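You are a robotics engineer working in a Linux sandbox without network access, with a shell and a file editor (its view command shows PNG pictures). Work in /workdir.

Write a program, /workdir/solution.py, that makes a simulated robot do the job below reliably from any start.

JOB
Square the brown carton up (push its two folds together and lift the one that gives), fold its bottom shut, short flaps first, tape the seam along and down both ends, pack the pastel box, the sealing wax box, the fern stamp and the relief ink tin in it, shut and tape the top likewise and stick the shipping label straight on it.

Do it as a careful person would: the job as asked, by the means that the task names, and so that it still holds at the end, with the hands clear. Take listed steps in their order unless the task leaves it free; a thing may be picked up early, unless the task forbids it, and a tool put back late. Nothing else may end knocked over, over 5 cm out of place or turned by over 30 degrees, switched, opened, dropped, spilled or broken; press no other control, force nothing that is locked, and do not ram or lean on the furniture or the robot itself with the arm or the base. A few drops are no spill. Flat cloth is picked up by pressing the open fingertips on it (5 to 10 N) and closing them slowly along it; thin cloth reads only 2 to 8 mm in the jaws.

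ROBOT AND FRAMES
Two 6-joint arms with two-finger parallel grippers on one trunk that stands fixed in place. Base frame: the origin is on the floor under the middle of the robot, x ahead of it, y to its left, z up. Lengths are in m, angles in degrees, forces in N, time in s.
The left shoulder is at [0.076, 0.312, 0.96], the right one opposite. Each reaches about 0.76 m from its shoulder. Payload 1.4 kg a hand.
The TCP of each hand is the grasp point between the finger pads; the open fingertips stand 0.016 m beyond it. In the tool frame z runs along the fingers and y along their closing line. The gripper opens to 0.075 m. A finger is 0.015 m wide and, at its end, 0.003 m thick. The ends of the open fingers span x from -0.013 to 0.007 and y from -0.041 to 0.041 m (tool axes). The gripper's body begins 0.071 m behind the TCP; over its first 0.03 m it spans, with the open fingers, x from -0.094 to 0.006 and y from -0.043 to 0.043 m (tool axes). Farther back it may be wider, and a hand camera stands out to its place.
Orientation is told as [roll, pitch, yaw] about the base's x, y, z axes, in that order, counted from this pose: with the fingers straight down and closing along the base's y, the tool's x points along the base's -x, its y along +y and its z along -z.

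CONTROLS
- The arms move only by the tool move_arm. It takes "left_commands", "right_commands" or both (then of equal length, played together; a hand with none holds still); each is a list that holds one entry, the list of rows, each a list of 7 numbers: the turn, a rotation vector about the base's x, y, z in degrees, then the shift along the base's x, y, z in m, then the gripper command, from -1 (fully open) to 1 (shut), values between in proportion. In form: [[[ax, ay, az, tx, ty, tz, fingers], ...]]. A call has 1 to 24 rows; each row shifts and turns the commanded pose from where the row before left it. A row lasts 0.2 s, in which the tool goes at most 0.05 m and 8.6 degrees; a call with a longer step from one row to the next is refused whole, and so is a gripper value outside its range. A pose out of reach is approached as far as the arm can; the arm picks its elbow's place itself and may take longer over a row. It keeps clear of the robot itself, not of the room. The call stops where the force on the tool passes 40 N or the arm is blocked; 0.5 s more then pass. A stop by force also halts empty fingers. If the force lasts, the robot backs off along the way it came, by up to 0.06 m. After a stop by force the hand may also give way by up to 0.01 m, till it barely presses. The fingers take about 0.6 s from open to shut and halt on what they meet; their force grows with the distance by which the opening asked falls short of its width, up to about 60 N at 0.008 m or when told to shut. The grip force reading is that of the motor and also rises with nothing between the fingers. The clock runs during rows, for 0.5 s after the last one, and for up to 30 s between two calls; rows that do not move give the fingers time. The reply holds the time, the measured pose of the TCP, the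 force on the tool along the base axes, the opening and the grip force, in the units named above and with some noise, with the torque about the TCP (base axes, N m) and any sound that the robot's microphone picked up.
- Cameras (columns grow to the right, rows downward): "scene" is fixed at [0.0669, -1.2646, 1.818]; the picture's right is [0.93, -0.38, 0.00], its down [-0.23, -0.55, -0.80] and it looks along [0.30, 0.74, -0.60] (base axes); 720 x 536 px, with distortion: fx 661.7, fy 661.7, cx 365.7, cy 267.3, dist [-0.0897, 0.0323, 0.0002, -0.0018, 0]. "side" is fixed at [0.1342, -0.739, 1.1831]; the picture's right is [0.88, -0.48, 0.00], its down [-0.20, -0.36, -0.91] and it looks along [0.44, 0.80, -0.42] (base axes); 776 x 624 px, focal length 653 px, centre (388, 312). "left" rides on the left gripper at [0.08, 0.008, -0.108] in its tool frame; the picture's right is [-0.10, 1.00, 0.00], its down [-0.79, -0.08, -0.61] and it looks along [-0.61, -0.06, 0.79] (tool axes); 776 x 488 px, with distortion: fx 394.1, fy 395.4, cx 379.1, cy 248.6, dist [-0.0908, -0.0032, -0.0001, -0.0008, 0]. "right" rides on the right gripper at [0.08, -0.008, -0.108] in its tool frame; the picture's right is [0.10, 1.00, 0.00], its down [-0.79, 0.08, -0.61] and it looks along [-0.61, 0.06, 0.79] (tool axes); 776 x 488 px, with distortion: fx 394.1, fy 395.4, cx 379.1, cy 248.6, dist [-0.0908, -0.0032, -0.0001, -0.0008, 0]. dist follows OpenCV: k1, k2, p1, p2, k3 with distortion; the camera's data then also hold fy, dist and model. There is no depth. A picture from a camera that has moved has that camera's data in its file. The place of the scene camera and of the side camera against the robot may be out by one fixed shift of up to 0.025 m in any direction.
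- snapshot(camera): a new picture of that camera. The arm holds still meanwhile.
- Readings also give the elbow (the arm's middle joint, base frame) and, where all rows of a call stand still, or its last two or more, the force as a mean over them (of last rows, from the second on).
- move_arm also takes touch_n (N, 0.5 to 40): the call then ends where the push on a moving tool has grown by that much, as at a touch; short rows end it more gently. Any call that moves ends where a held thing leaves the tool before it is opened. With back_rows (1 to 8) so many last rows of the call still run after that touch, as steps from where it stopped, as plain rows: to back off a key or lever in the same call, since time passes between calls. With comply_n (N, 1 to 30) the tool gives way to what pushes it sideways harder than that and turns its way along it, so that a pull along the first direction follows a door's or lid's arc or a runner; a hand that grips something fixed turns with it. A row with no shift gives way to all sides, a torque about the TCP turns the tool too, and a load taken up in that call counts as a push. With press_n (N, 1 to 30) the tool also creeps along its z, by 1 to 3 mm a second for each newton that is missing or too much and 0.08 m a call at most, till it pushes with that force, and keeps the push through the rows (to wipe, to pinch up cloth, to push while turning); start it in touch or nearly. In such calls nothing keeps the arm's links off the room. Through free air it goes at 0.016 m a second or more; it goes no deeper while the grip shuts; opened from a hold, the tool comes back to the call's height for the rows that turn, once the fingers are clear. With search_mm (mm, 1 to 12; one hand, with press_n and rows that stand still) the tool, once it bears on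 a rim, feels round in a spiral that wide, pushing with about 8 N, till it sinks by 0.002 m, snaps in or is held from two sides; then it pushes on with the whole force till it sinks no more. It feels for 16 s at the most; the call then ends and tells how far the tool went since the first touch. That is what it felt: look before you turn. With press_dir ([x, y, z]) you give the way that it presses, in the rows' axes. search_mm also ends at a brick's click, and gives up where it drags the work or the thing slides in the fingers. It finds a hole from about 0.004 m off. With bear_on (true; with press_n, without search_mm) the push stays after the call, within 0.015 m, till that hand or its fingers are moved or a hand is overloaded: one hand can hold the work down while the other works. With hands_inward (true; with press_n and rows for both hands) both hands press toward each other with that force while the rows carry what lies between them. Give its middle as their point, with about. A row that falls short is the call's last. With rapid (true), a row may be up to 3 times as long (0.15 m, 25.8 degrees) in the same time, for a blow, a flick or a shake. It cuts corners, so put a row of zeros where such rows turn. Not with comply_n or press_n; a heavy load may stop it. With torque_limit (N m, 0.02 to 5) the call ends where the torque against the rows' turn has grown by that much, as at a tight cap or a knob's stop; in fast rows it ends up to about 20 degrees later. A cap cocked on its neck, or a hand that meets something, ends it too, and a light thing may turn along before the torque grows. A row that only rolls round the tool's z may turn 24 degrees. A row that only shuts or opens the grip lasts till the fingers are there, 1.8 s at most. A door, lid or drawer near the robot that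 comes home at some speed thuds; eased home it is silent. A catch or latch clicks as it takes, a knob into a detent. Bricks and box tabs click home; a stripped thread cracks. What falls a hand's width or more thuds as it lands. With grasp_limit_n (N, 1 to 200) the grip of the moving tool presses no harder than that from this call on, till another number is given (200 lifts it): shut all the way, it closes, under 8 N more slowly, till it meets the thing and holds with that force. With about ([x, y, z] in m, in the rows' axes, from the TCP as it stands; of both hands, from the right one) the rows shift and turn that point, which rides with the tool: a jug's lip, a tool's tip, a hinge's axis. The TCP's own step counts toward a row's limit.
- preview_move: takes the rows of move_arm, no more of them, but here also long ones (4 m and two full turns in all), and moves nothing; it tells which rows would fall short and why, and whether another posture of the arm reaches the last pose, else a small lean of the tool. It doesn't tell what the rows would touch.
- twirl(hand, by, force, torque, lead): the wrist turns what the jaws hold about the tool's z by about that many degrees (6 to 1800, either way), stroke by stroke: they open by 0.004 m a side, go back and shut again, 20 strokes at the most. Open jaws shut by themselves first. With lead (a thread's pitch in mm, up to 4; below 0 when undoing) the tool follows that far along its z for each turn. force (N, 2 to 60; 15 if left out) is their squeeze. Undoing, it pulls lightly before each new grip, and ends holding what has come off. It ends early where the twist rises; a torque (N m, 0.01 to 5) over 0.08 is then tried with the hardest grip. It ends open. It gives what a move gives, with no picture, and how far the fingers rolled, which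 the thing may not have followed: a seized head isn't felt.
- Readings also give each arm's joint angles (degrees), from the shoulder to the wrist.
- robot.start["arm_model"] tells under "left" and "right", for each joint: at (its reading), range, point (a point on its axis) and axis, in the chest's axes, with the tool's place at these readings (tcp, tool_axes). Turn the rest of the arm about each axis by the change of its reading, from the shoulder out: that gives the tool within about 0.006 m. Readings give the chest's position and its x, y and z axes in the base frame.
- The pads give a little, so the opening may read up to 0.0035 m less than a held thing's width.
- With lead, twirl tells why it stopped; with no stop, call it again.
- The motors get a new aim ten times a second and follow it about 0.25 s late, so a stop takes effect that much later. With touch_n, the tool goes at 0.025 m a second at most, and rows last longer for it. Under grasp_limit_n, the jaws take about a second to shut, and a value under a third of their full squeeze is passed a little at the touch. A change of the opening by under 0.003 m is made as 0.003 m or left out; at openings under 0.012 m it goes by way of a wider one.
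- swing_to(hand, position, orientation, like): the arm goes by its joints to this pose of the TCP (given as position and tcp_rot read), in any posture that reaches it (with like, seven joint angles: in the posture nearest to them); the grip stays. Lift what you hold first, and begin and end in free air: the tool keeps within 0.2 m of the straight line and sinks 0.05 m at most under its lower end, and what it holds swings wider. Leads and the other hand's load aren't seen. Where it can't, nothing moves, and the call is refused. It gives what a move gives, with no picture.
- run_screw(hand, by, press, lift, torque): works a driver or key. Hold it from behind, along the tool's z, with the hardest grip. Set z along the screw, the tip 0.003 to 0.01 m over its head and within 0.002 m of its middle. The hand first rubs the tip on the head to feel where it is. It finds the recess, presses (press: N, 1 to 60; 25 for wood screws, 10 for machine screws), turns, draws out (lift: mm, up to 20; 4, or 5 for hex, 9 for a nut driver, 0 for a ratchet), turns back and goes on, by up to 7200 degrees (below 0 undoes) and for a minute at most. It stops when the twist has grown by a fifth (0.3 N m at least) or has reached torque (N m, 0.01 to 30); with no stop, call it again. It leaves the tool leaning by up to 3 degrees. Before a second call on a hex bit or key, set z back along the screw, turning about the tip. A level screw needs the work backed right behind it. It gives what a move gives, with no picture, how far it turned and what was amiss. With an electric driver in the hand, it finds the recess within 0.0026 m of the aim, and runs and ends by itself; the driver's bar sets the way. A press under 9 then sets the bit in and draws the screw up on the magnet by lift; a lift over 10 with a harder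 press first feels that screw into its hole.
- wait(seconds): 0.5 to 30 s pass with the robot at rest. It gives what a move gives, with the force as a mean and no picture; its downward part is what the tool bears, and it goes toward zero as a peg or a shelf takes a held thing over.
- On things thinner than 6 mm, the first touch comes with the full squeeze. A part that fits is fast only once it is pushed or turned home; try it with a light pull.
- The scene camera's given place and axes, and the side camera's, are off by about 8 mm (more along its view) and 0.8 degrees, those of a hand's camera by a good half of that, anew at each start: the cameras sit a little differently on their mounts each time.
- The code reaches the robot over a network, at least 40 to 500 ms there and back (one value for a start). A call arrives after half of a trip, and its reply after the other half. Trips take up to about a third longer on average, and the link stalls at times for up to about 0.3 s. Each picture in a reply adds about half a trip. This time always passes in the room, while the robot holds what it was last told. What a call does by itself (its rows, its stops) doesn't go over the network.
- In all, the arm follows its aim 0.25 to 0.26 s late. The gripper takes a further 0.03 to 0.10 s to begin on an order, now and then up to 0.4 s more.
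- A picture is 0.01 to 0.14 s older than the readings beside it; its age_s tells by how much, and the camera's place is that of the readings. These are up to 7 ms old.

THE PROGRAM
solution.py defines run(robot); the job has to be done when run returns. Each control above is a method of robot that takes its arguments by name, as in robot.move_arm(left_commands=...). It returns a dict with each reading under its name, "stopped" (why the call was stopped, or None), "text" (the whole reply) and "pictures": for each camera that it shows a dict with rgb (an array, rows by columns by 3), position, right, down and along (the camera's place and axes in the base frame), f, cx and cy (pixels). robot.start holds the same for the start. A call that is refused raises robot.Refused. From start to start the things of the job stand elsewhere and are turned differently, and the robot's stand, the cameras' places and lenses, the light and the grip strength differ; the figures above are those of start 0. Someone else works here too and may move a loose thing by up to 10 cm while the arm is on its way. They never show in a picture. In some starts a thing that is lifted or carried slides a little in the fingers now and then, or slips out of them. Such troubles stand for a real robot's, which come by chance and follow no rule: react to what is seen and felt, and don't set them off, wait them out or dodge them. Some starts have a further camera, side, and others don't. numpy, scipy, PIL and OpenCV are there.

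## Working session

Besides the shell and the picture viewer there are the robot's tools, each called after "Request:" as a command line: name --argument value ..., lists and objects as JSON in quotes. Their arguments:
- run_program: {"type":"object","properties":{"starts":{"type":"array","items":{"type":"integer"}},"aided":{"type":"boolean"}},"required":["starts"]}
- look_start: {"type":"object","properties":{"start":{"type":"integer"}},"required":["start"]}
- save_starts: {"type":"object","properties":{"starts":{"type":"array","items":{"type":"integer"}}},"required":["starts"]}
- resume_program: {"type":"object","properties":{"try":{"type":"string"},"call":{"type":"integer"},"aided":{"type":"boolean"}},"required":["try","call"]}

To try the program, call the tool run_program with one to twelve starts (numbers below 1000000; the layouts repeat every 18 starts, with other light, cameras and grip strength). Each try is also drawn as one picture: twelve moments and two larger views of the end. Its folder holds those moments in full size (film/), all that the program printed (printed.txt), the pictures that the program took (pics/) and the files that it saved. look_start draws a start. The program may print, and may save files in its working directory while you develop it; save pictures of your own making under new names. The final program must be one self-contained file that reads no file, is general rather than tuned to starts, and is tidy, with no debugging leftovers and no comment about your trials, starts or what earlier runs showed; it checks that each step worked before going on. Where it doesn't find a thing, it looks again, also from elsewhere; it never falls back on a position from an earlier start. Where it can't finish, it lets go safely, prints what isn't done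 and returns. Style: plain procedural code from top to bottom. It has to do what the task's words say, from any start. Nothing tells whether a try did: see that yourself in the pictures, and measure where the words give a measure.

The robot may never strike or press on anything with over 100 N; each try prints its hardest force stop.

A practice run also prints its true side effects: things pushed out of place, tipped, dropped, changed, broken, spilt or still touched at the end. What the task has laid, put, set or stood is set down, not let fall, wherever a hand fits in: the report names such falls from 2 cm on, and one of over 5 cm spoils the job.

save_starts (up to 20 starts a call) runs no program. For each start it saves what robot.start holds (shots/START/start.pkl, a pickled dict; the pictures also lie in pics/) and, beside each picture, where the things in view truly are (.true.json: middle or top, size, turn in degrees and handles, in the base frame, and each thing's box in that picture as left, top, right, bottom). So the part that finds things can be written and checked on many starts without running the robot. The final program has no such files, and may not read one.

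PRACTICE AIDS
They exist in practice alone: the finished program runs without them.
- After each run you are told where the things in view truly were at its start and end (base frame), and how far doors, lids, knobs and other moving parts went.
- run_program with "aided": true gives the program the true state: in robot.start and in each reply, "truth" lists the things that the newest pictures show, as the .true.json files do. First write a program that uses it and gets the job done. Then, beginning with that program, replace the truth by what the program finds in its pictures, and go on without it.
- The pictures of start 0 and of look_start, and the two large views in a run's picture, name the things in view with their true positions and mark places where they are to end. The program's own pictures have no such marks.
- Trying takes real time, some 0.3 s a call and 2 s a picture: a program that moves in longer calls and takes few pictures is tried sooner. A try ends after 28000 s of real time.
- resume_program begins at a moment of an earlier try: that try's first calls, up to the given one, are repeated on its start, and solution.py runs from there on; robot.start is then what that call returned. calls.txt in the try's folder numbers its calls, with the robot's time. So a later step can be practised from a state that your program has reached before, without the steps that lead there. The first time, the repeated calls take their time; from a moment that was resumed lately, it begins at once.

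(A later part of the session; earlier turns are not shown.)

```bash
cd /workdir; ls; ls dev; wc -l dev/*.py
```

```text
dev
pics
runs
shots
solution.py
start0
view
b
cam.py
crop
e1.py
e10.py
e11.py
e12.py
e13.py
e14.py
e15.py
e16.py
e17.py
e18.py
e19.py
e2.py
e20.py
e21.py
e22.py
e23.py
e24.py
e25.py
e26.py
e27.py
e28.py
e3.py
e4.py
e5.py
e6.py
e7.py
e8.py
e9.py
fric.py
geo.py
hull.py
ikv.py
lg
lg2
lib0.py
lib1.py
m1.py
m2.py
m3.py
m4.py
m5.py
m6.py
mock.py
pics
r
s1.py
sheet.py
truecam.py
truth.py
    21 dev/cam.py
    19 dev/e1.py
    57 dev/e10.py
    63 dev/e11.py
    32 dev/e12.py
    55 dev/e13.py
    36 dev/e14.py
    15 dev/e15.py
    12 dev/e16.py
    22 dev/e17.py
    23 dev/e18.py
    25 dev/e19.py
    69 dev/e2.py
     2 dev/e20.py
     5 dev/e21.py
     4 dev/e22.py
    14 dev/e23.py
     4 dev/e24.py
    19 dev/e25.py
    23 dev/e26.py
    26 dev/e27.py
     3 dev/e28.py
    59 dev/e3.py
    63 dev/e4.py
    65 dev/e5.py
    49 dev/e6.py
    42 dev/e7.py
    40 dev/e8.py
    51 dev/e9.py
    19 dev/fric.py
    11 dev/geo.py
    26 dev/hull.py
    11 dev/ikv.py
    69 dev/lib0.py
   206 dev/lib1.py
    66 dev/m1.py
   110 dev/m2.py
    46 dev/m3.py
    45 dev/m4.py
    64 dev/m5.py
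    92 dev/m6.py
    28 dev/mock.py
    30 dev/s1.py
    19 dev/sheet.py
    26 dev/truecam.py
     7 dev/truth.py
  1793 total
```

```bash
cd /workdir; cat dev/lib1.py
```

```text
import numpy as np, cv2, copy, pickle, os, sys, time
from scipy.spatial.transform import Rotation as Ro
np.set_printoptions(precision=3, suppress=True, linewidth=170)
X,Y,Z=np.eye(3)
R0 = np.diag([-1., 1., -1.])
STIFF=np.array([80,80,80,10,10,10.]); LAG=np.array([0.25,0.85,0.5,0.62,0.52,0.4])
LOW=np.array([-148,-88,2,-88,2,-118.]); HIGH=np.array([173,118,175,88,178,118.])
def rpy(r): return Ro.from_euler('xyz', r, degrees=True).as_matrix() @ R0
def torpy(R): return Ro.from_matrix(R @ R0).as_euler('xyz', degrees=True)
def rv(v): return cv2.Rodrigues(np.radians(np.asarray(v,float)))[0]
def torv(R): return Ro.from_matrix(R).as_rotvec(degrees=True)
def unit(v): v=np.asarray(v,float); return v/np.linalg.norm(v)
def sind(a): return np.sin(np.radians(a))
def cosd(a): return np.cos(np.radians(a))
def axes(z, x=None, y=None):
    z=unit(z)
    if x is not None:
        x=unit(np.asarray(x,float)-z*np.dot(x,z)); return np.c_[x,np.cross(z,x),z]
    y=unit(np.asarray(y,float)-z*np.dot(y,z)); return np.c_[np.cross(y,z),y,z]
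def ik(hand, p, R):
    s = 1 if hand=='right' else -1
    W = p - 0.1664*R[:,2] - 0.044*R[:,0] - np.array([0.06, -0.3*s, 0.96])
    az = np.arctan2(W[1], W[0])
    e = np.array([np.cos(az), np.sin(az), 0]); n = np.array([-e[1], e[0], 0])
    z = R[:,2]
    sw = np.arcsin(np.clip(z@n,-1,1))
    pitch = np.arctan2(-z[2], z@e)
    u = np.cos(pitch)*e - np.sin(pitch)*Z
    dn = -np.sin(pitch)*e - np.cos(pitch)*Z
    roll = np.arctan2(R[:,1]@-dn, R[:,0]@dn)
    V = W - 0.074*u - 0.02*e
    r, h = V@e, V[2]; d = np.hypot(r,h); a, b = 0.264, np.hypot(.245,.06)
    c = (d*d-a*a-b*b)/(2*a*b)
    el = np.arccos(np.clip(c,-1,1))
    q2 = np.arctan2(r,h) - np.arctan2(b*np.sin(el), a+b*np.cos(el))
    q3 = el + np.arctan2(.06,.245)
    q4 = pitch - q2 - (q3-np.pi/2)
    return np.degrees([s*az, q2, q3, q4, np.pi/2 - s*sw, s*roll])
def chain(hand,q):
    s = 1 if hand=='right' else -1
    p=np.array([0.06,-0.3*s,0.96]); R=np.eye(3); P=[]; A=[]
    for ax,ang,link in ((s*Z,q[0],[.02,0,0]),(Y,q[1],[0,0,.264]),(Y,q[2]-90,[.245,0,.06]),(Y,q[3],[.074,0,0]),(-s*Z,q[4]-90,[0,0,0]),(s*X,q[5],[.1664,0,-.044])):
        P.append(p); A.append(R@ax); R=R@rv(ax*ang); p=p+R@link
    return p, R@np.array([[0,0,1],[0,1,0],[-1,0,0.]]), np.array(P), np.array(A)
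def fk(hand,q): return chain(hand,q)[:2]
def torque(hand,q,F,at):
    p,R,P,A=chain(hand,q); return np.cross(A,p+R@at-P)@F
def margin(q): return min((q-LOW).min(),(HIGH-q).min(),(q[2]-44)*0.7)
class G: pass
g=G()
def log(*a): print(*a,file=g.logf,flush=True)
def begin(robot):
    g.robot=robot; g.r=robot.start; g.cmd={}; g.want={}; g.grip={}; g.load={}; g.trim={}; g.way={}; g.q={}; g.hist=[]; g.seen={}; g.m={}; g.logf=open('log.txt','w'); g.n=0
    g.no=int(os.getcwd().split('start')[-1].split('_')[0])
    for h in ('left','right'):
        g.cmd[h]=meas(h); g.want[h]=(*meas(h),np.zeros(3)); g.grip[h]=max(-1.,1-2*g.r[h+'_grip_width']/0.075); g.load[h]=(0,np.zeros(3),np.zeros(3)); g.trim[h]=np.zeros(6); g.way[h]=np.zeros(6); g.q[h]=joints(h)
    if g.r['t']>0:
        import glob
        for f in sorted(glob.glob(f'/workdir/runs/*_start{g.no}/hist.pkl'),reverse=True):
            try: H=pickle.load(open(f,'rb'))
            except Exception: continue
            m=[e for e in H if abs(e[0]['t']-g.r['t'])<0.35 and all(np.abs(np.array(e[0][h+'_position'])-g.r[h+'_position']).max()<0.002 for h in g.cmd)]
            if m:
                e=m[0]; g.cmd=dict(e[1]); g.load=dict(e[2])
                if len(e)>3: g.__dict__.update(e[3])
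                log('resumed',f,e[0]['t'],g.r['t']); break
        else: log('NO MATCH')
def meas(h): return np.array(g.r[h+'_position']), rpy(g.r[h+'_tcp_rot'])
def joints(h): return np.delete(g.r[h+'_joint angles'],2)
def aim(h,p,R,F):
    q=ik(h,p,R); w,com,tipp=g.load[h]
    g.way[h]=np.clip(g.way[h]+(q-g.q[h])/0.12,-1,1); g.trim[h]*=np.exp(-np.abs(q-g.q[h]).max()/15); g.q[h]=q
    q=q+np.degrees((torque(h,q,w*Z,com)+torque(h,q,F,tipp))/STIFF)+g.trim[h]+LAG*g.way[h]
    if margin(q)<3: g.warn.append((h,np.round(q)))
    return fk(h,q)
def show(h,tag=''):
    p,R=meas(h); c,C,F=g.want[h]
    log(f"{tag} #{g.n} {h[0]} p={p} e={np.round((p-c)*1000)} {np.round(torv(R@C.T),1)} F={np.round(g.r[h+'_wrist_force'])} q={np.round(joints(h))} w={g.r[h+'_grip_width']}"+(f" STOP {g.r['stopped']}" if g.r['stopped'] else ''))
def send(poses,grips,**kw):
    """poses: hand -> list of commanded poses"""
    n=len(next(iter(poses.values()))); rows={h:[] for h in poses}
    last={h:g.cmd[h] for h in poses}
    for i in range(n):
        D={h:(torv(poses[h][i][1]@last[h][1].T),poses[h][i][0]-last[h][0]) for h in poses}
        k=max(1,*[int(np.ceil(max(np.linalg.norm(d[0])/8.4,np.linalg.norm(d[1])/0.048))) for d in D.values()])
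        for h in poses:
            rows[h]+=[[float(x) for x in (*(D[h][0]/k),*(D[h][1]/k),grips[h])]]*k; last[h]=poses[h][i]
    for i in range(0,len(rows[h]),24):
        g.r=g.robot.move_arm(**{h+'_commands':[rows[h][i:i+24]] for h in rows},**kw); g.n+=1
        extra=[l for l in g.r['text'].split('\n') if not l.startswith(('t:','left_','right_','chest','left joints allow','right joints allow'))]
        extra=[l[:150] for l in extra if not l.startswith('stops so far')]
        if extra: log('   TEXT',extra)
        if g.r['stopped']: break
    for h in poses:
        g.grip[h]=grips[h]; g.cmd[h]=meas(h) if g.r['stopped'] else last[h]
    g.hist.append(({k:v for k,v in g.r.items() if k not in('pictures','text')},dict(g.cmd),dict(g.load),copy.deepcopy({k:v for k,v in g.__dict__.items() if k in('want','grip','trim','way','q','n','m','seen','th')})))
    pickle.dump(g.hist,open('hist.pkl','wb'))
def go(left=None,right=None,step=0.04,turn=7.,pad=0,joint=False,grip={},n=1,**kw):
    """target: (p,R[,F]) or list of them"""
    T={h:(t if isinstance(t,list) else [t]) for h,t in (('left',left),('right',right)) if t is not None}
    for h in grip: T.setdefault(h,[g.want[h]]*max([1]+[len(t) for t in T.values()]))
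    poses={h:[] for h in T}; g.warn=[]
    for i in range(len(next(iter(T.values())))):
        E={}; k=n
        for h in T:
            t=T[h][i]; w=g.want[h]
            E[h]=(w[0] if t[0] is None else np.array(t[0],float), w[1] if t[1] is None else t[1], np.array(t[2],float) if len(t)>2 else np.zeros(3))
            k=max(k,int(np.ceil(max(np.linalg.norm(torv(E[h][1]@w[1].T))/turn,np.linalg.norm(E[h][0]-w[0])/step)-1e-6)))
        for h in T:
            w=g.want[h]; e=E[h]; d=torv(e[1]@w[1].T); qa,qb=ik(h,*w[:2]),ik(h,*e[:2])
            for s in np.arange(1,k+1)/k:
                p,R=fk(h,qa+s*(qb-qa)) if joint else (w[0]+s*(e[0]-w[0]),rv(d*s)@w[1])
                poses[h].append(aim(h,p,R,w[2]+s*(e[2]-w[2])))
            g.want[h]=e
    for h in T: poses[h]+=[poses[h][-1]]*pad
    if g.warn:
        w=min(g.warn,key=lambda w:margin(w[1])); log('   WARN',w)
        if margin(w[1])<-3: raise Fail('reach')
    send(poses,{h:grip.get(h,g.grip[h]) for h in T},**kw)
    log(f"t{g.r['t']:.1f} "+' '.join(brief(h) for h in T))
    if g.r['stopped'] and not kw: raise Fail(g.r['stopped'])
class Fail(Exception): pass
def ints(v): return ','.join(str(int(round(x))) for x in v)
def brief(h):
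    p,R=meas(h); c,C,F=g.want[h]; w=g.r[h+'_grip_width']
    return f"{h[0].upper()} {ints(p*1000)} e{ints((p-c)*1000)}/{np.linalg.norm(torv(R@C.T)):.0f} F{ints(force(h))}"+(f' w{w*1000:.1f}' if 0<w<0.07 else '')
def settle(*hands,tol=0.0015,tries=3):
    for _ in range(tries):
        off=[h for h in hands if np.linalg.norm(meas(h)[0]-g.want[h][0])>tol]
        if not off: return
        for h in off:
            e=g.q[h]-ik(h,*meas(h)); same=e*g.way[h]>0; big=np.abs(e)>0.1
            g.trim[h]+=np.where(big,np.where(same,e,0.5*e),0); g.way[h]=np.where(big,np.sign(e),g.way[h])
        go(**{h:g.want[h] for h in off})
def T(name):
    for t in g.r.get('truth',[]): g.seen[t['name']]=t
    return g.seen.get(name)
def angles():
    s=' '.join(sorted(f"{''.join(w[0] for w in t['name'].split()[2:])}={t['now']:.0f}" for t in g.r.get('truth',[]) if 'now' in t))
    c=T('brown carton'); log('      ',s,c['centre'],c['yaw'],c['tilt'])
def snap(*cams):
    for c in cams:
        s=g.robot.snapshot(camera=c); g.r={**g.r,'truth':s.get('truth',[])}; g.n+=1; T('')
def tip(p,R): return np.array(p)-0.016*R[:,2]
def look(eye,target,off=24,roll=0):
    d=unit(np.array(target,float)-eye); y=unit(np.cross(Z,d)); y=rv(d*roll)@y; z=rv(y*off)@d; R=axes(z,y=y)
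    return np.array(eye)-R@[0.08,0,-0.108],R
def best(h,cands,need=12):
    sc=[min(margin(ik(h,*c[:2])),need) for c in cands]; return cands[int(np.argmax(sc))]
from scipy.optimize import least_squares
def parts(th):
    """name -> (wall middle, along, outward) in the carton's frame (origin: middle of the front wall's inner face; x=u, y=v, z=n)"""
    e=np.array([cosd(th),0,sind(th)]); m=np.array([-sind(th),0,cosd(th)])
    return {'front':(0*X,X,-Z),'right':(0.105*X+0.07*e,e,-m),'back':(0.14*e,-X,Z),'left':(-0.105*X+0.07*e,-e,m)}
def state():
    tr=[t for t in g.r.get('truth',[]) if t['name'].startswith('brown carton') and 'centre' in t]
    w=[t['now'] if 'back' not in t['name'] else 180-t['now'] for t in tr if t['name'].endswith('wall')]
    th=np.mean(w) if w else g.th; g.th=th; W=parts(th); L=[]; M=[]; g.fl={}
    for t in tr:
        k=t['name'].split()[2:] or ['front','wall']; c,a,o=W[k[0]]; c=c+0.00175*o
        if k[1]=='wall':
            L.append(c); M.append(t['centre'])
            if 'axis' in t: L.append(c-0.1*Y); M.append(np.array(t['centre'])+0.1*np.array(t['axis']))
        else:
            s=Y if k[1]=='top' else -Y; p=c+s*(0.0507 if k[0] in('front','back') else 0.0467); g.fl[k[0][0]+k[1][0]]=t['now']
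            L+=[p,p+0.0356*(s*cosd(t['now'])-o*sind(t['now']))]; M+=[t['pivot'],t['centre']]
    L=np.array(L); M=np.array(M); R=Ro.align_vectors(M-M.mean(0),L-L.mean(0))[0].as_matrix()
    return M.mean(0)-R@L.mean(0),R,th
def angles():
    o,R,th=state(); log('     ',f'th={th:.0f}',' '.join(f'{k}={a:.0f}' for k,a in sorted(g.fl.items()) if abs(a)>1.5),'c',ints(1000*(o+R@[0.07*cosd(th),0,0.07*sind(th)])),'u',ints(100*R[:,0]),'v',ints(100*R[:,1]))
def carton():
    o,R,th=state(); u=unit(R[:,0]*[1,1,0]); o[2]=0.72
    return o-0.105*u,o+0.105*u,u,np.cross(Z,u)
def hull(w=0,dense=False):
    P=[]; zs=(-0.068,-0.055,-0.04,-0.02,0.016)
    for z in (np.arange(0.016,-0.06,-0.003) if dense else (0.016,0.008,0,-0.01,-0.02,-0.03,-0.04,-0.048,-0.055,-0.068)):
        x0=np.interp(z,zs,(-0.094,-0.094,-0.065,-0.038,-0.008)); t=np.interp(z,zs,(0.027,0.027,0.02,0.011,0.003))
        for s in (-1,1):
            for x in np.linspace(x0,0.007,2+int(-x0/0.02)): P+=[(x,s*w/2,z),(x,s*(w/2+t*(1 if x>-0.03 else 0.6)),z)]
    if dense: return np.array(P)
    P+=[(x,y,z) for x in (-0.094,-0.06,-0.03,0.006) for y in (-0.043,-0.02,0.02,0.043) for z in (-0.071,-0.101)]
    P+=[(-0.044+0.031*cosd(a),0.031*sind(a),z) for a in range(0,360,45) for z in (-0.125,-0.15,-0.175,-0.2)]
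    P+=[(0.085+a,y,-0.113+b) for a,b in ((0.016,0),(-0.016,0),(0,0.016),(0,-0.016)) for y in (-0.03,0,0.03)]+[(x,0,-0.118) for x in (0,0.025,0.05)]
    return np.array(P)
def force(h):
    """force that the hand exerts at its working point, from the joints' give"""
    q=joints(h); w,com,at=g.load[h]; p,R,P,A=chain(h,q); J=np.cross(A,p+R@at-P)
    tau=np.radians(ik(h,*g.cmd[h])-q-LAG*g.way[h]*0.7)*STIFF-torque(h,q,w*Z,com); W=1/(np.radians(LAG)*STIFF)
    return np.linalg.lstsq(J*W[:,None],tau*W,rcond=None)[0]
def sdf(P,c,R,half):
    d=np.abs((P-c)@R)-half; return np.linalg.norm(np.maximum(d,0),axis=-1)+np.minimum(d.max(-1),0)
def panels(o,R,th=90,fl={}):
    out={}
    for k,(c,a,n) in parts(th).items():
        c=c+0.00175*n; L=0.105 if k in('front','back') else 0.07; h=0.0507 if L>0.1 else 0.0467
        out[k]=(o+R@c,R@np.c_[a,Y,n],np.array([L,h,0.00175]))
        for e,s in (('t',Y),('b',-Y)):
            an=fl.get(k[0]+e,0); r=s*cosd(an)-n*sind(an)
            out[k[0]+e]=(o+R@(c+s*h+0.0356*r),R@np.c_[a,r,np.cross(a,r)],np.array([L-0.0035,0.0356,0.00175]))
    return out
def run(robot):
    begin(robot)
    for h in g.load:
        if not g.load[h][0]: g.load[h]=(0,np.zeros(3),np.array([0,0,0.014]))
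    try: main()
    except Fail as e: log('FAIL',e); snap('scene')
```

```bash
cd /workdir; cat dev/m2.py dev/m3.py dev/m4.py
```

```text
def arc(B,u,th,r=0.14): return B+r*cosd(th)*u+(0.0035+r*sind(th))*Z
def square():
    A,B,u,v=carton()
    RR=axes(-Z*cosd(30)-u*sind(30)+0.1*v,y=-u)
    RL=axes(-Z*cosd(20)+v*sind(20)+0.15*u,y=v)
    E=A+0.105*u-0.121*v
    pl=tip(E-0.015*v,RL); pr=tip(B+0.16*u-0.09*v,RR)
    go(left=[(pl+0.14*Z,RL),(pl+0.025*Z,RL)],right=[(pr+0.14*Z,RR),(pr+0.025*Z,RR)],grip={'left':1,'right':1})
    go(left=(pl-0.002*Z,RL),right=(pr-0.003*Z,RR),step=0.006)
    dl=meas('left')[0][2]-pl[2]; dr=meas('right')[0][2]-pr[2]; pl=pl+dl*Z; log(dl,dr)
    go(left=(pl+0.006*Z,RL),right=(pr+(dr+0.02)*Z,RR)); settle('left')
    for d in (0.006,0.012,0.018,0.025):
        go(left=(pl+0.006*Z+d*v,RL),step=0.003); settle('left')
    go(left=(pl-0.002*Z+0.027*v,RL),step=0.002); angles(); log('height',meas('left')[0][2]-pl[2])
    pl=meas('left')[0]
    go(left=(pl-0.006*Z,RL,-10*Z),n=5)
    A,B,u,v=carton(); B=B-0.104*v+dr*Z
    go(right=(tip(B+0.15*u+0.002*Z,RR),RR),step=0.006); settle('right')
    go(right=(tip(B+0.13*u+0.001*Z,RR),RR),step=0.004)
    go(right=(tip(B+0.13*u+0.001*Z,RR),RR,-3*u),n=4)
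    E=pl+0.016*RL[:,2]; R1=RL; R2=RR
    def C(th):
        R=rv(-u*np.clip(th-60,0,40)*0.4)@R2; return tip(arc(B,u,th,0.135)-np.interp(th,(120,150),(0.008,-0.002))*Z,R),R
    for ths in ((6,),(14,24),(40,60,80),(95,110,125)):
        RL=rv(u*min(16,ths[0]*0.7))@R1; pl=tip(E,RL)
        go(right=[(*C(th),-(3 if th<30 else 1)*u) for th in ths],left=[(pl-0.006*Z,RL,-10*Z)]*len(ths),step=0.008); angles()
    go(left=[(pl+0.005*Z-0.005*v,RL),(pl+0.04*Z-0.07*v-0.05*u,RL)],step=0.02); angles()
    for th in (140,152):
        go(right=(*C(th),-2*Z),step=0.008); angles()
    go(right=[C(th) for th in (135,120,105,90,75)],step=0.015); angles()
    go(right=(g.want['right'][0]+0.04*Z,g.want['right'][1]),step=0.02); angles()
def box():
    o,R,th=state(); return o+R@[0.07*cosd(th),0,0.07*sind(th)],R,th
def both(f): return dict(left=f(1),right=f(-1))
def standup(c1,psi1):
    o,R,th=state(); c=box()[0]; u=unit(R[:,0]*[1,1,0]); psi0=np.degrees(np.arctan2(u[0],-u[1]))
    def at(k,lift=0,back=0):
        u=rv(Z*(psi0+(psi1-psi0)*min(1,1.5*k)))@-Y; R=rv(-u*90*k)@np.c_[u,np.cross(Z,u),Z]
        m=c+(c1-c)*k; m[2]=0.72+0.122*sind(90*k)+0.0735*cosd(90*k)+lift
        slack=s0*max(0,1-k*4)-s1*max(0,k*4-3); Rt=rv(-X*slack)@axes(Y*cosd(a)+X*sind(a),y=Z)
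        return m+R@(np.array([0.07*cosd(th)+x,-0.122+0.016,0.0718])-back*(Y+0.7*X)),R@Rt
    C=[]
    for a in (20,30,40,50,60,68):
      for x in (-0.04,-0.02,0.0):
        for s0 in (0,6,12,18):
          for s1 in (0,6,12):
            C.append((min(8,*[margin(ik('left',*p)) for p in (at(0,0,0.055),at(0),at(0.5,0.012),at(0.75,0.012),at(1,0.012),at(1,0,0.05))])-0.2*(s0+s1)-abs(a-40)*0.02,a,x,s0,s1))
    log(max(C)); _,a,x,s0,s1=max(C)
    go(right=(np.array([0.34,-0.34,0.98]),rpy([0,-20,0])),grip={'right':1},joint=True)
    go(left=at(0,0,0.055),grip={'left':-0.3},joint=True); settle('left',tol=0.003)
    go(left=at(0),step=0.015); angles()
    go(grip={'left':1},n=4); angles()
    if g.r['left_grip_width']<0.0003: log('empty?')
    for ks in ((0.1,0.2,0.33),(0.5,0.66),(0.8,0.9,1)):
        go(left=[at(k,0.012) for k in ks],step=0.025,turn=6); angles()
    go(left=at(1,-0.002),step=0.005); angles()
    go(grip={'left':-0.3},n=4); angles()
    go(left=at(1,0,0.05)); angles()
def upright():
    c,R,th=box(); up=R[:,1]*np.sign(R[2,1]); a=unit(-R[:,0]*[1,1,0]); a=a*np.sign(a[1])
    return c,a,np.cross(a,Z),th
def fit(h,f,cands,obst,w=0,need=0.012):
    """f(*cand) -> list of poses; best candidate by reach and clearance"""
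    H=hull(w); H=H[H[:,2]<-0.015]; out=[]
    for c in cands:
        ps=f(*c); m=min(margin(ik(h,*p[:2])) for p in ps)
        if m<0: out.append((m-100,m,0,c)); continue
        cl=min(sdf(p[0]+H@p[1].T,*b).min() for p,B in zip(ps,obst if isinstance(obst[0],list) else [obst]*len(ps)) for b in B)
        out.append((min(m,10)+min(cl,need)*1000+0.01*m+10*cl,m,cl,c))
    o=max(out); log('  fit',h,f'{o[1]:.0f} {o[2]*1000:.0f}',o[3]); return o[3]
def leaning(az,lean,roll):
    """tool pointing toward azimuth az, lean from the vertical; roll 0: camera underneath"""
    return rv(Z*az)@rv(-Y*lean)@R0@rv(-Z*roll)
import itertools
from scipy.spatial import cKDTree
def fold(kind,angs,M,end='b',shorts=80,far='right',dry=None):
    c,a,f,th=upright() if dry is None else dry; Rc=np.c_[-a,-Z if end=='b' else Z,f if end=='b' else -f]; o=c-0.07*Rc[:,2]; P={}
    w=0.045 if kind=='short' else 0; DENSE=hull(w,True)-[0,0,0.016]; psi=np.degrees(np.arctan2(f[1],f[0]))
    out={1:a,-1:-a} if kind=='short' else {1:-f,-1:f} if far=='right' else {1:f,-1:-f}
    half,hc=(0.1068,0.0467) if kind=='short' else (0.0718,0.0507); rad=0.053
    def push(s,ang,gap=0,up=0,F=0):
        r=Z*cosd(ang)-out[s]*sind(ang); n=out[s]*cosd(ang)+Z*sind(ang); az,l0,l1,roll=P[s]; R=leaning(az+psi,np.interp(ang,(45,140),(l0,l1)),roll)
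        d=DENSE@R.T; off=0.00175-(d[(d@r<0.0712-rad)&(d@r>-rad)]@n).min()
        return tip(c+hc*Z+half*out[s]+rad*r+(off+gap)*n+up*Z,R),R,-F*n
    top=max(angs); probe=(0,45,90,top)
    for s,h in ((1,'left'),(-1,'right')):
        def F(*k):
            P[s]=k; return [push(s,0,0.02,0.02)]+[push(s,an) for an in probe]
        def B(an):
            fl=dict(l=an,r=an) if kind=='short' else dict(l=shorts,r=shorts,f=an,b=an)
            return [b for k,b in panels(o,Rc,90,{k+end:v for k,v in fl.items()}).items() if k[0] not in 'lr' or len(k)>2 or kind=='long']+[(c+0.1*Z-s*0.11*a,np.c_[a,f,Z],np.array([0.1,0.2,0.3]))]
        if kind=='short': C=[(-s*90,l,m,0) for l in (35,45,55) for m in (25,30,35,40)]
        else: C=[(-s*az,l,l,r) for az in ((50,60,70) if out[s]@f<0 else (80,90,100)) for l in (40,50,60) for r in range(-90,91,30)]
        P[s]=fit(h,F,C,[B(an) for an in (0,)+probe],w)
    if dry: return
    go(**both(lambda s:[push(s,0,0.02,0.03),push(s,0,0.012)]),grip={'left':1-w/0.0375,'right':1-w/0.0375},joint=True); settle('left','right',tol=0.003); angles()
    last=0
    for an,m in zip(angs,M):
        k=max(1,int(abs(an-last)/10))
        go(**both(lambda s:[push(s,x,F=m*min(1,x/20)/rad) for x in np.linspace(last,an,k+1)[1:]]),step=0.008,n=2); angles(); last=an
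        if abs(g.th-90)>25: raise Fail('sheared')
        if an==top: snap('side')
    go(**both(lambda s:push(s,last,0.01,0.03)),step=0.02); angles()
    go(**both(lambda s:push(s,45,0.02,0.05)),step=0.02)
def main():
    square()
    standup(np.array([0.458,-0.05,0]),-3)
    fold('short',(10,20,40,60,80,100,120,100,80,55,90,120,120,120,120,120,100,80,55,100,140,115,90,70),(.4,.45,.45,.45,.45,.45,.45,.25,.1,0,.3,.45,.45,.45,.45,.45,.25,.1,0,.3,.45,.25,.1,0))
    fold('long',(10,20,40,60,80,90,100,80,60,45),(.4,.45,.5,.5,.5,.5,.5,.25,.1,0))
    snap('scene')
SIDE={'left':1,'right':-1}
def grips(w): return {'left':1-w/0.0375,'right':1-w/0.0375}
def swing(hinge,out,pose,width,goal,rad=0.056,bias=lambda s,an:0,ahead=11):
    """both hands push a flap each with the pad of the outer finger; hinge(s), out(s,angle), pose(s,angle)"""
    def local(s,R,w): return np.array([0.004,np.sign(R[:,1]@out(s,0))*w/2,0.016])
    def at(s,an,w,gap=0,up=0,F=0):
        o=out(s,an); r=Z*cosd(an)-o*sind(an); n=o*cosd(an)+Z*sind(an); R=pose(s,an)
        gap+=0.02*max(0,R[:,2]@n)
        return hinge(s)+rad*r+(0.00175+gap)*n+up*Z-R@local(s,R,w),R,-F*(n+bias(s,an))
    w=width(0)
    travel(**both(lambda s:at(s,0,w,0.012,0.05)),grip=grips(w)); settle('left','right',tol=0.003)
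    go(**both(lambda s:at(s,0,w,0.012)),step=0.01); settle('left','right',tol=0.003); angles()
    go(**both(lambda s:at(s,5,w,F=3)),step=0.006); angles()
    last={1:0,-1:0}
    for i in range(18):
        A={}; F={}
        for h,s in SIDE.items():
            p,R=meas(h); d=p+R@local(s,R,g.r[h+'_grip_width'])-hinge(s); o=out(s,30)
            A[s]=np.degrees(np.arctan2(-d@o,d[2]))+2; F[s]=np.clip(-force(h)@(o*cosd(A[s])+Z*sind(A[s])),2,12)
        log('      est',ints(A.values()),ints(F.values()))
        if min(A.values())>goal-7: break
        step=ahead*(1 if min(A.values())<40 else 1.6)
        B={s:min(goal,A[s]+step,min(A.values())+step+8) for s in A}; w=width(min(A.values()))
        go(**both(lambda s:at(s,B[s],w,F=F[s]*np.interp(A[s]-last[s],(3,step),(1.15,0.9)))),step=0.008,n=2,grip=grips(w)); angles(); last=A
        if abs(g.th-90)>25: raise Fail('sheared')
    else: raise Fail('flap stuck')
    return at
def shortfold():
    c,a,f,th=upright(); o,Rc,th=state(); e=unit(Rc@parts(th)['right'][1]*[1,1,0]); e*=np.sign(e@f); m=np.cross(Z,e)
    out=lambda s,an:s*unit(a+(m-a)*np.clip(1-an/40,0,1))
    def pose(s,an):
        mm=s*out(s,an); ee=np.cross(mm,Z); lean=np.interp(an,(20,90),(42,28))
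        return rv(-s*Z*np.interp(an,(60,115),(0,50)))@rv(-s*ee*np.interp(an,(0,60,115),(8,16,4)))@axes(-Z*cosd(lean)+ee*sind(lean),y=mm)
    at=swing(lambda s:c+0.0467*Z+s*0.1068*a+0.012*e,out,pose,lambda an:np.interp(an,(45,65,95),(0.05,0.04,0)),141)
    g.r=g.robot.wait(seconds=20); angles()
    go(**both(lambda s:at(s,110,0,up=0.045)),step=0.02); angles()
    go(**both(lambda s:(g.want["left" if s>0 else "right"][0]+0.07*Z+s*0.02*a,leaning(-s*60,50,0)))); angles()
def longfold():
    c,a,f,th=upright(); lean=52; off=0.014
    def pose(s,an): return rv(-s*a*np.interp(an,(0,50,90),(8,20,12) if s>0 else (-28,-5,0)))@axes(-Z*cosd(lean)-s*a*sind(lean),x=s*a-Z*5)
    swing(lambda s:c+0.0507*Z-s*0.0718*f+s*off*a,lambda s,an:-s*f,pose,lambda an:np.interp(an,(10,40,60),(0.045,0.032,0.02)),86,0.054,lambda s,an:s*a*0.2*cosd(an))
    def hold(s,x,F=0,up=0):
        c,a,f,th=upright(); R=rv(Z*(30 if s>0 else 0))@axes(-Z*cosd(lean)-s*a*sind(lean),x=s*a-Z*5); return c+(0.0525+up)*Z+x*a-R@[0.007,0,0.016],R,-F*Z
    go(**both(lambda s:hold(s,s*off,6)),n=4,grip=grips(0.044)); angles(); snap('side')
    go(left=[hold(1,off,0,0.015),hold(1,0.075,0,0.015),hold(1,0.075,8)],right=[hold(-1,-off,10)]*3,n=2); angles()
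    go(right=[hold(-1,-off,0,0.01),hold(-1,-0.1,0,0.1)],n=2); angles(); snap('side')
def gunlying():
    c=T('red tape gun'); gx=rv(Z*c['yaw'])@X; H=np.array(c['handles'][0]); log('gun',c)
    return H-0.06*gx,np.c_[gx,np.cross(Z,gx),Z]
NOLOAD=(0,np.zeros(3),np.array([0,0,0.014]))
ROLLER=np.array([0.295,-0.032,0]); HUB=np.array([0.19,0.025,0])
def grasp(o,M,al,flip,hx):
    Rg=axes(X*cosd(al)-Z*sind(al),y=flip*Y); pg=np.array([hx,0,-0.004]); p=o+M@pg; R=M@Rg
    go(right=(p+0.07*Z,R),grip={'right':-0.6},joint=True); settle('right',tol=0.003)
    go(right=(p,R),step=0.015); settle('right',tol=0.002)
    go(grip={'right':1},n=5)
    g.m['gun']=(pg,Rg); g.load['right']=(4.5,Rg.T@([0.175,0.015,0]-pg),Rg.T@(ROLLER-pg))
def held(o,M): pg,Rg=g.m['gun']; return o+M@pg,M@Rg
def release():
    g.load['right']=NOLOAD; go(right=g.want['right'],n=3); go(grip={'right':-0.6},n=4); go(right=(g.want['right'][0]+0.08*Z,None),step=0.02)
def lookgun():
    go(right=([0.45,-0.43,0.86],rv(-35*Z)@rpy([0,-5,0])),grip={'right':-0.6},joint=True); snap('right'); log([t['name'] for t in g.r['truth']])
def takegun():
    lookgun()
    o,M=gunlying(); grasp(o,M,55,1,0.08)
    M1=rv(Z*52); o1=o+M@HUB-M1@HUB-0.07*X
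    go(right=[held(o+0.02*Z,M),held(o1+0.02*Z,M1),held(o1,M1)],step=0.015,turn=5); release(); lookgun()
    o,M=gunlying(); grasp(o,M,70,-1,0.10)
    go(right=held(o+0.12*Z,M),step=0.02)
def gunpose(P,a,phi,F=(0,0,0)):
    gx=a*cosd(phi)-Z*sind(phi); gy=-a*sind(phi)-Z*cosd(phi); M=np.c_[gx,gy,np.cross(gx,gy)]
    return (*held(P-M@ROLLER,M),np.array(F,float))
def hold(s,x,F=0,up=0):
    c,a,f,th=upright(); R=rv(Z*(30 if s>0 else 0))@axes(-Z*cosd(52)-s*a*sind(52),x=s*a-Z*5); return c+(0.0525+up)*Z+x*a-R@[0.007,0,0.016],R,-F*Z
def rol():
    c,a,f,th=upright(); p,R=meas('right'); d=p+R@g.load['right'][2]-c; log('      roller',ints(1000*np.array([d@a,d@f,d[2]])),'F',ints(np.array([a,f,Z])@force('right')),[t for t in g.r.get('truth',[]) if 'tape' in t['name'] and 'gun' not in t['name']]); angles()
def trueroller():
    t=[t for t in g.r.get('truth',[]) if t['name']=='red tape gun']
    if not t or 'handles' not in t[0]: return None
    c,a,f,th=upright(); H=np.array(t[0]['handles'][0]); d=unit(np.array(t[0]['centre'])-H); n=unit(np.cross(d,np.cross(-f,d)))
    gx=rv(-n*10.5)@d; P=H+0.235*gx-0.032*np.cross(n,gx)-c
    return ints(1000*np.array([P@a,P@f,P[2]])),round(np.degrees(np.arctan2(-gx[2],gx@a)))
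def rol():
    c,a,f,th=upright(); p,R=meas('right'); d=p+R@g.load['right'][2]-c; log('      roller',ints(1000*np.array([d@a,d@f,d[2]])),trueroller(),'F',ints(np.array([a,f,Z])@force('right')),[t for t in g.r.get('truth',[]) if 'tape' in t['name'] and 'gun' not in t['name']] or ''); angles()
def rollerat():
    p,R=meas('right'); return p+R@g.load['right'][2]
def roll(P,a,phi,n=0*Z,N=0,step=0.006,**kw):
    b=g.m.setdefault('bias',np.zeros(3)); go(right=gunpose(P+b,a,phi,N*n),step=step,**kw)
    e=P-rollerat(); e-=n*(e@n); g.m['bias']=b+0.6*e; rol()
def corner(x,y,F=0,up=0):
    c,a,f,th=upright(); R=leaning(np.degrees(np.arctan2(f[1],f[0]))-50,55,0); return c+(0.0525+up)*Z+x*a+y*f-R@[0.007,0,0.016],R,-F*Z
```

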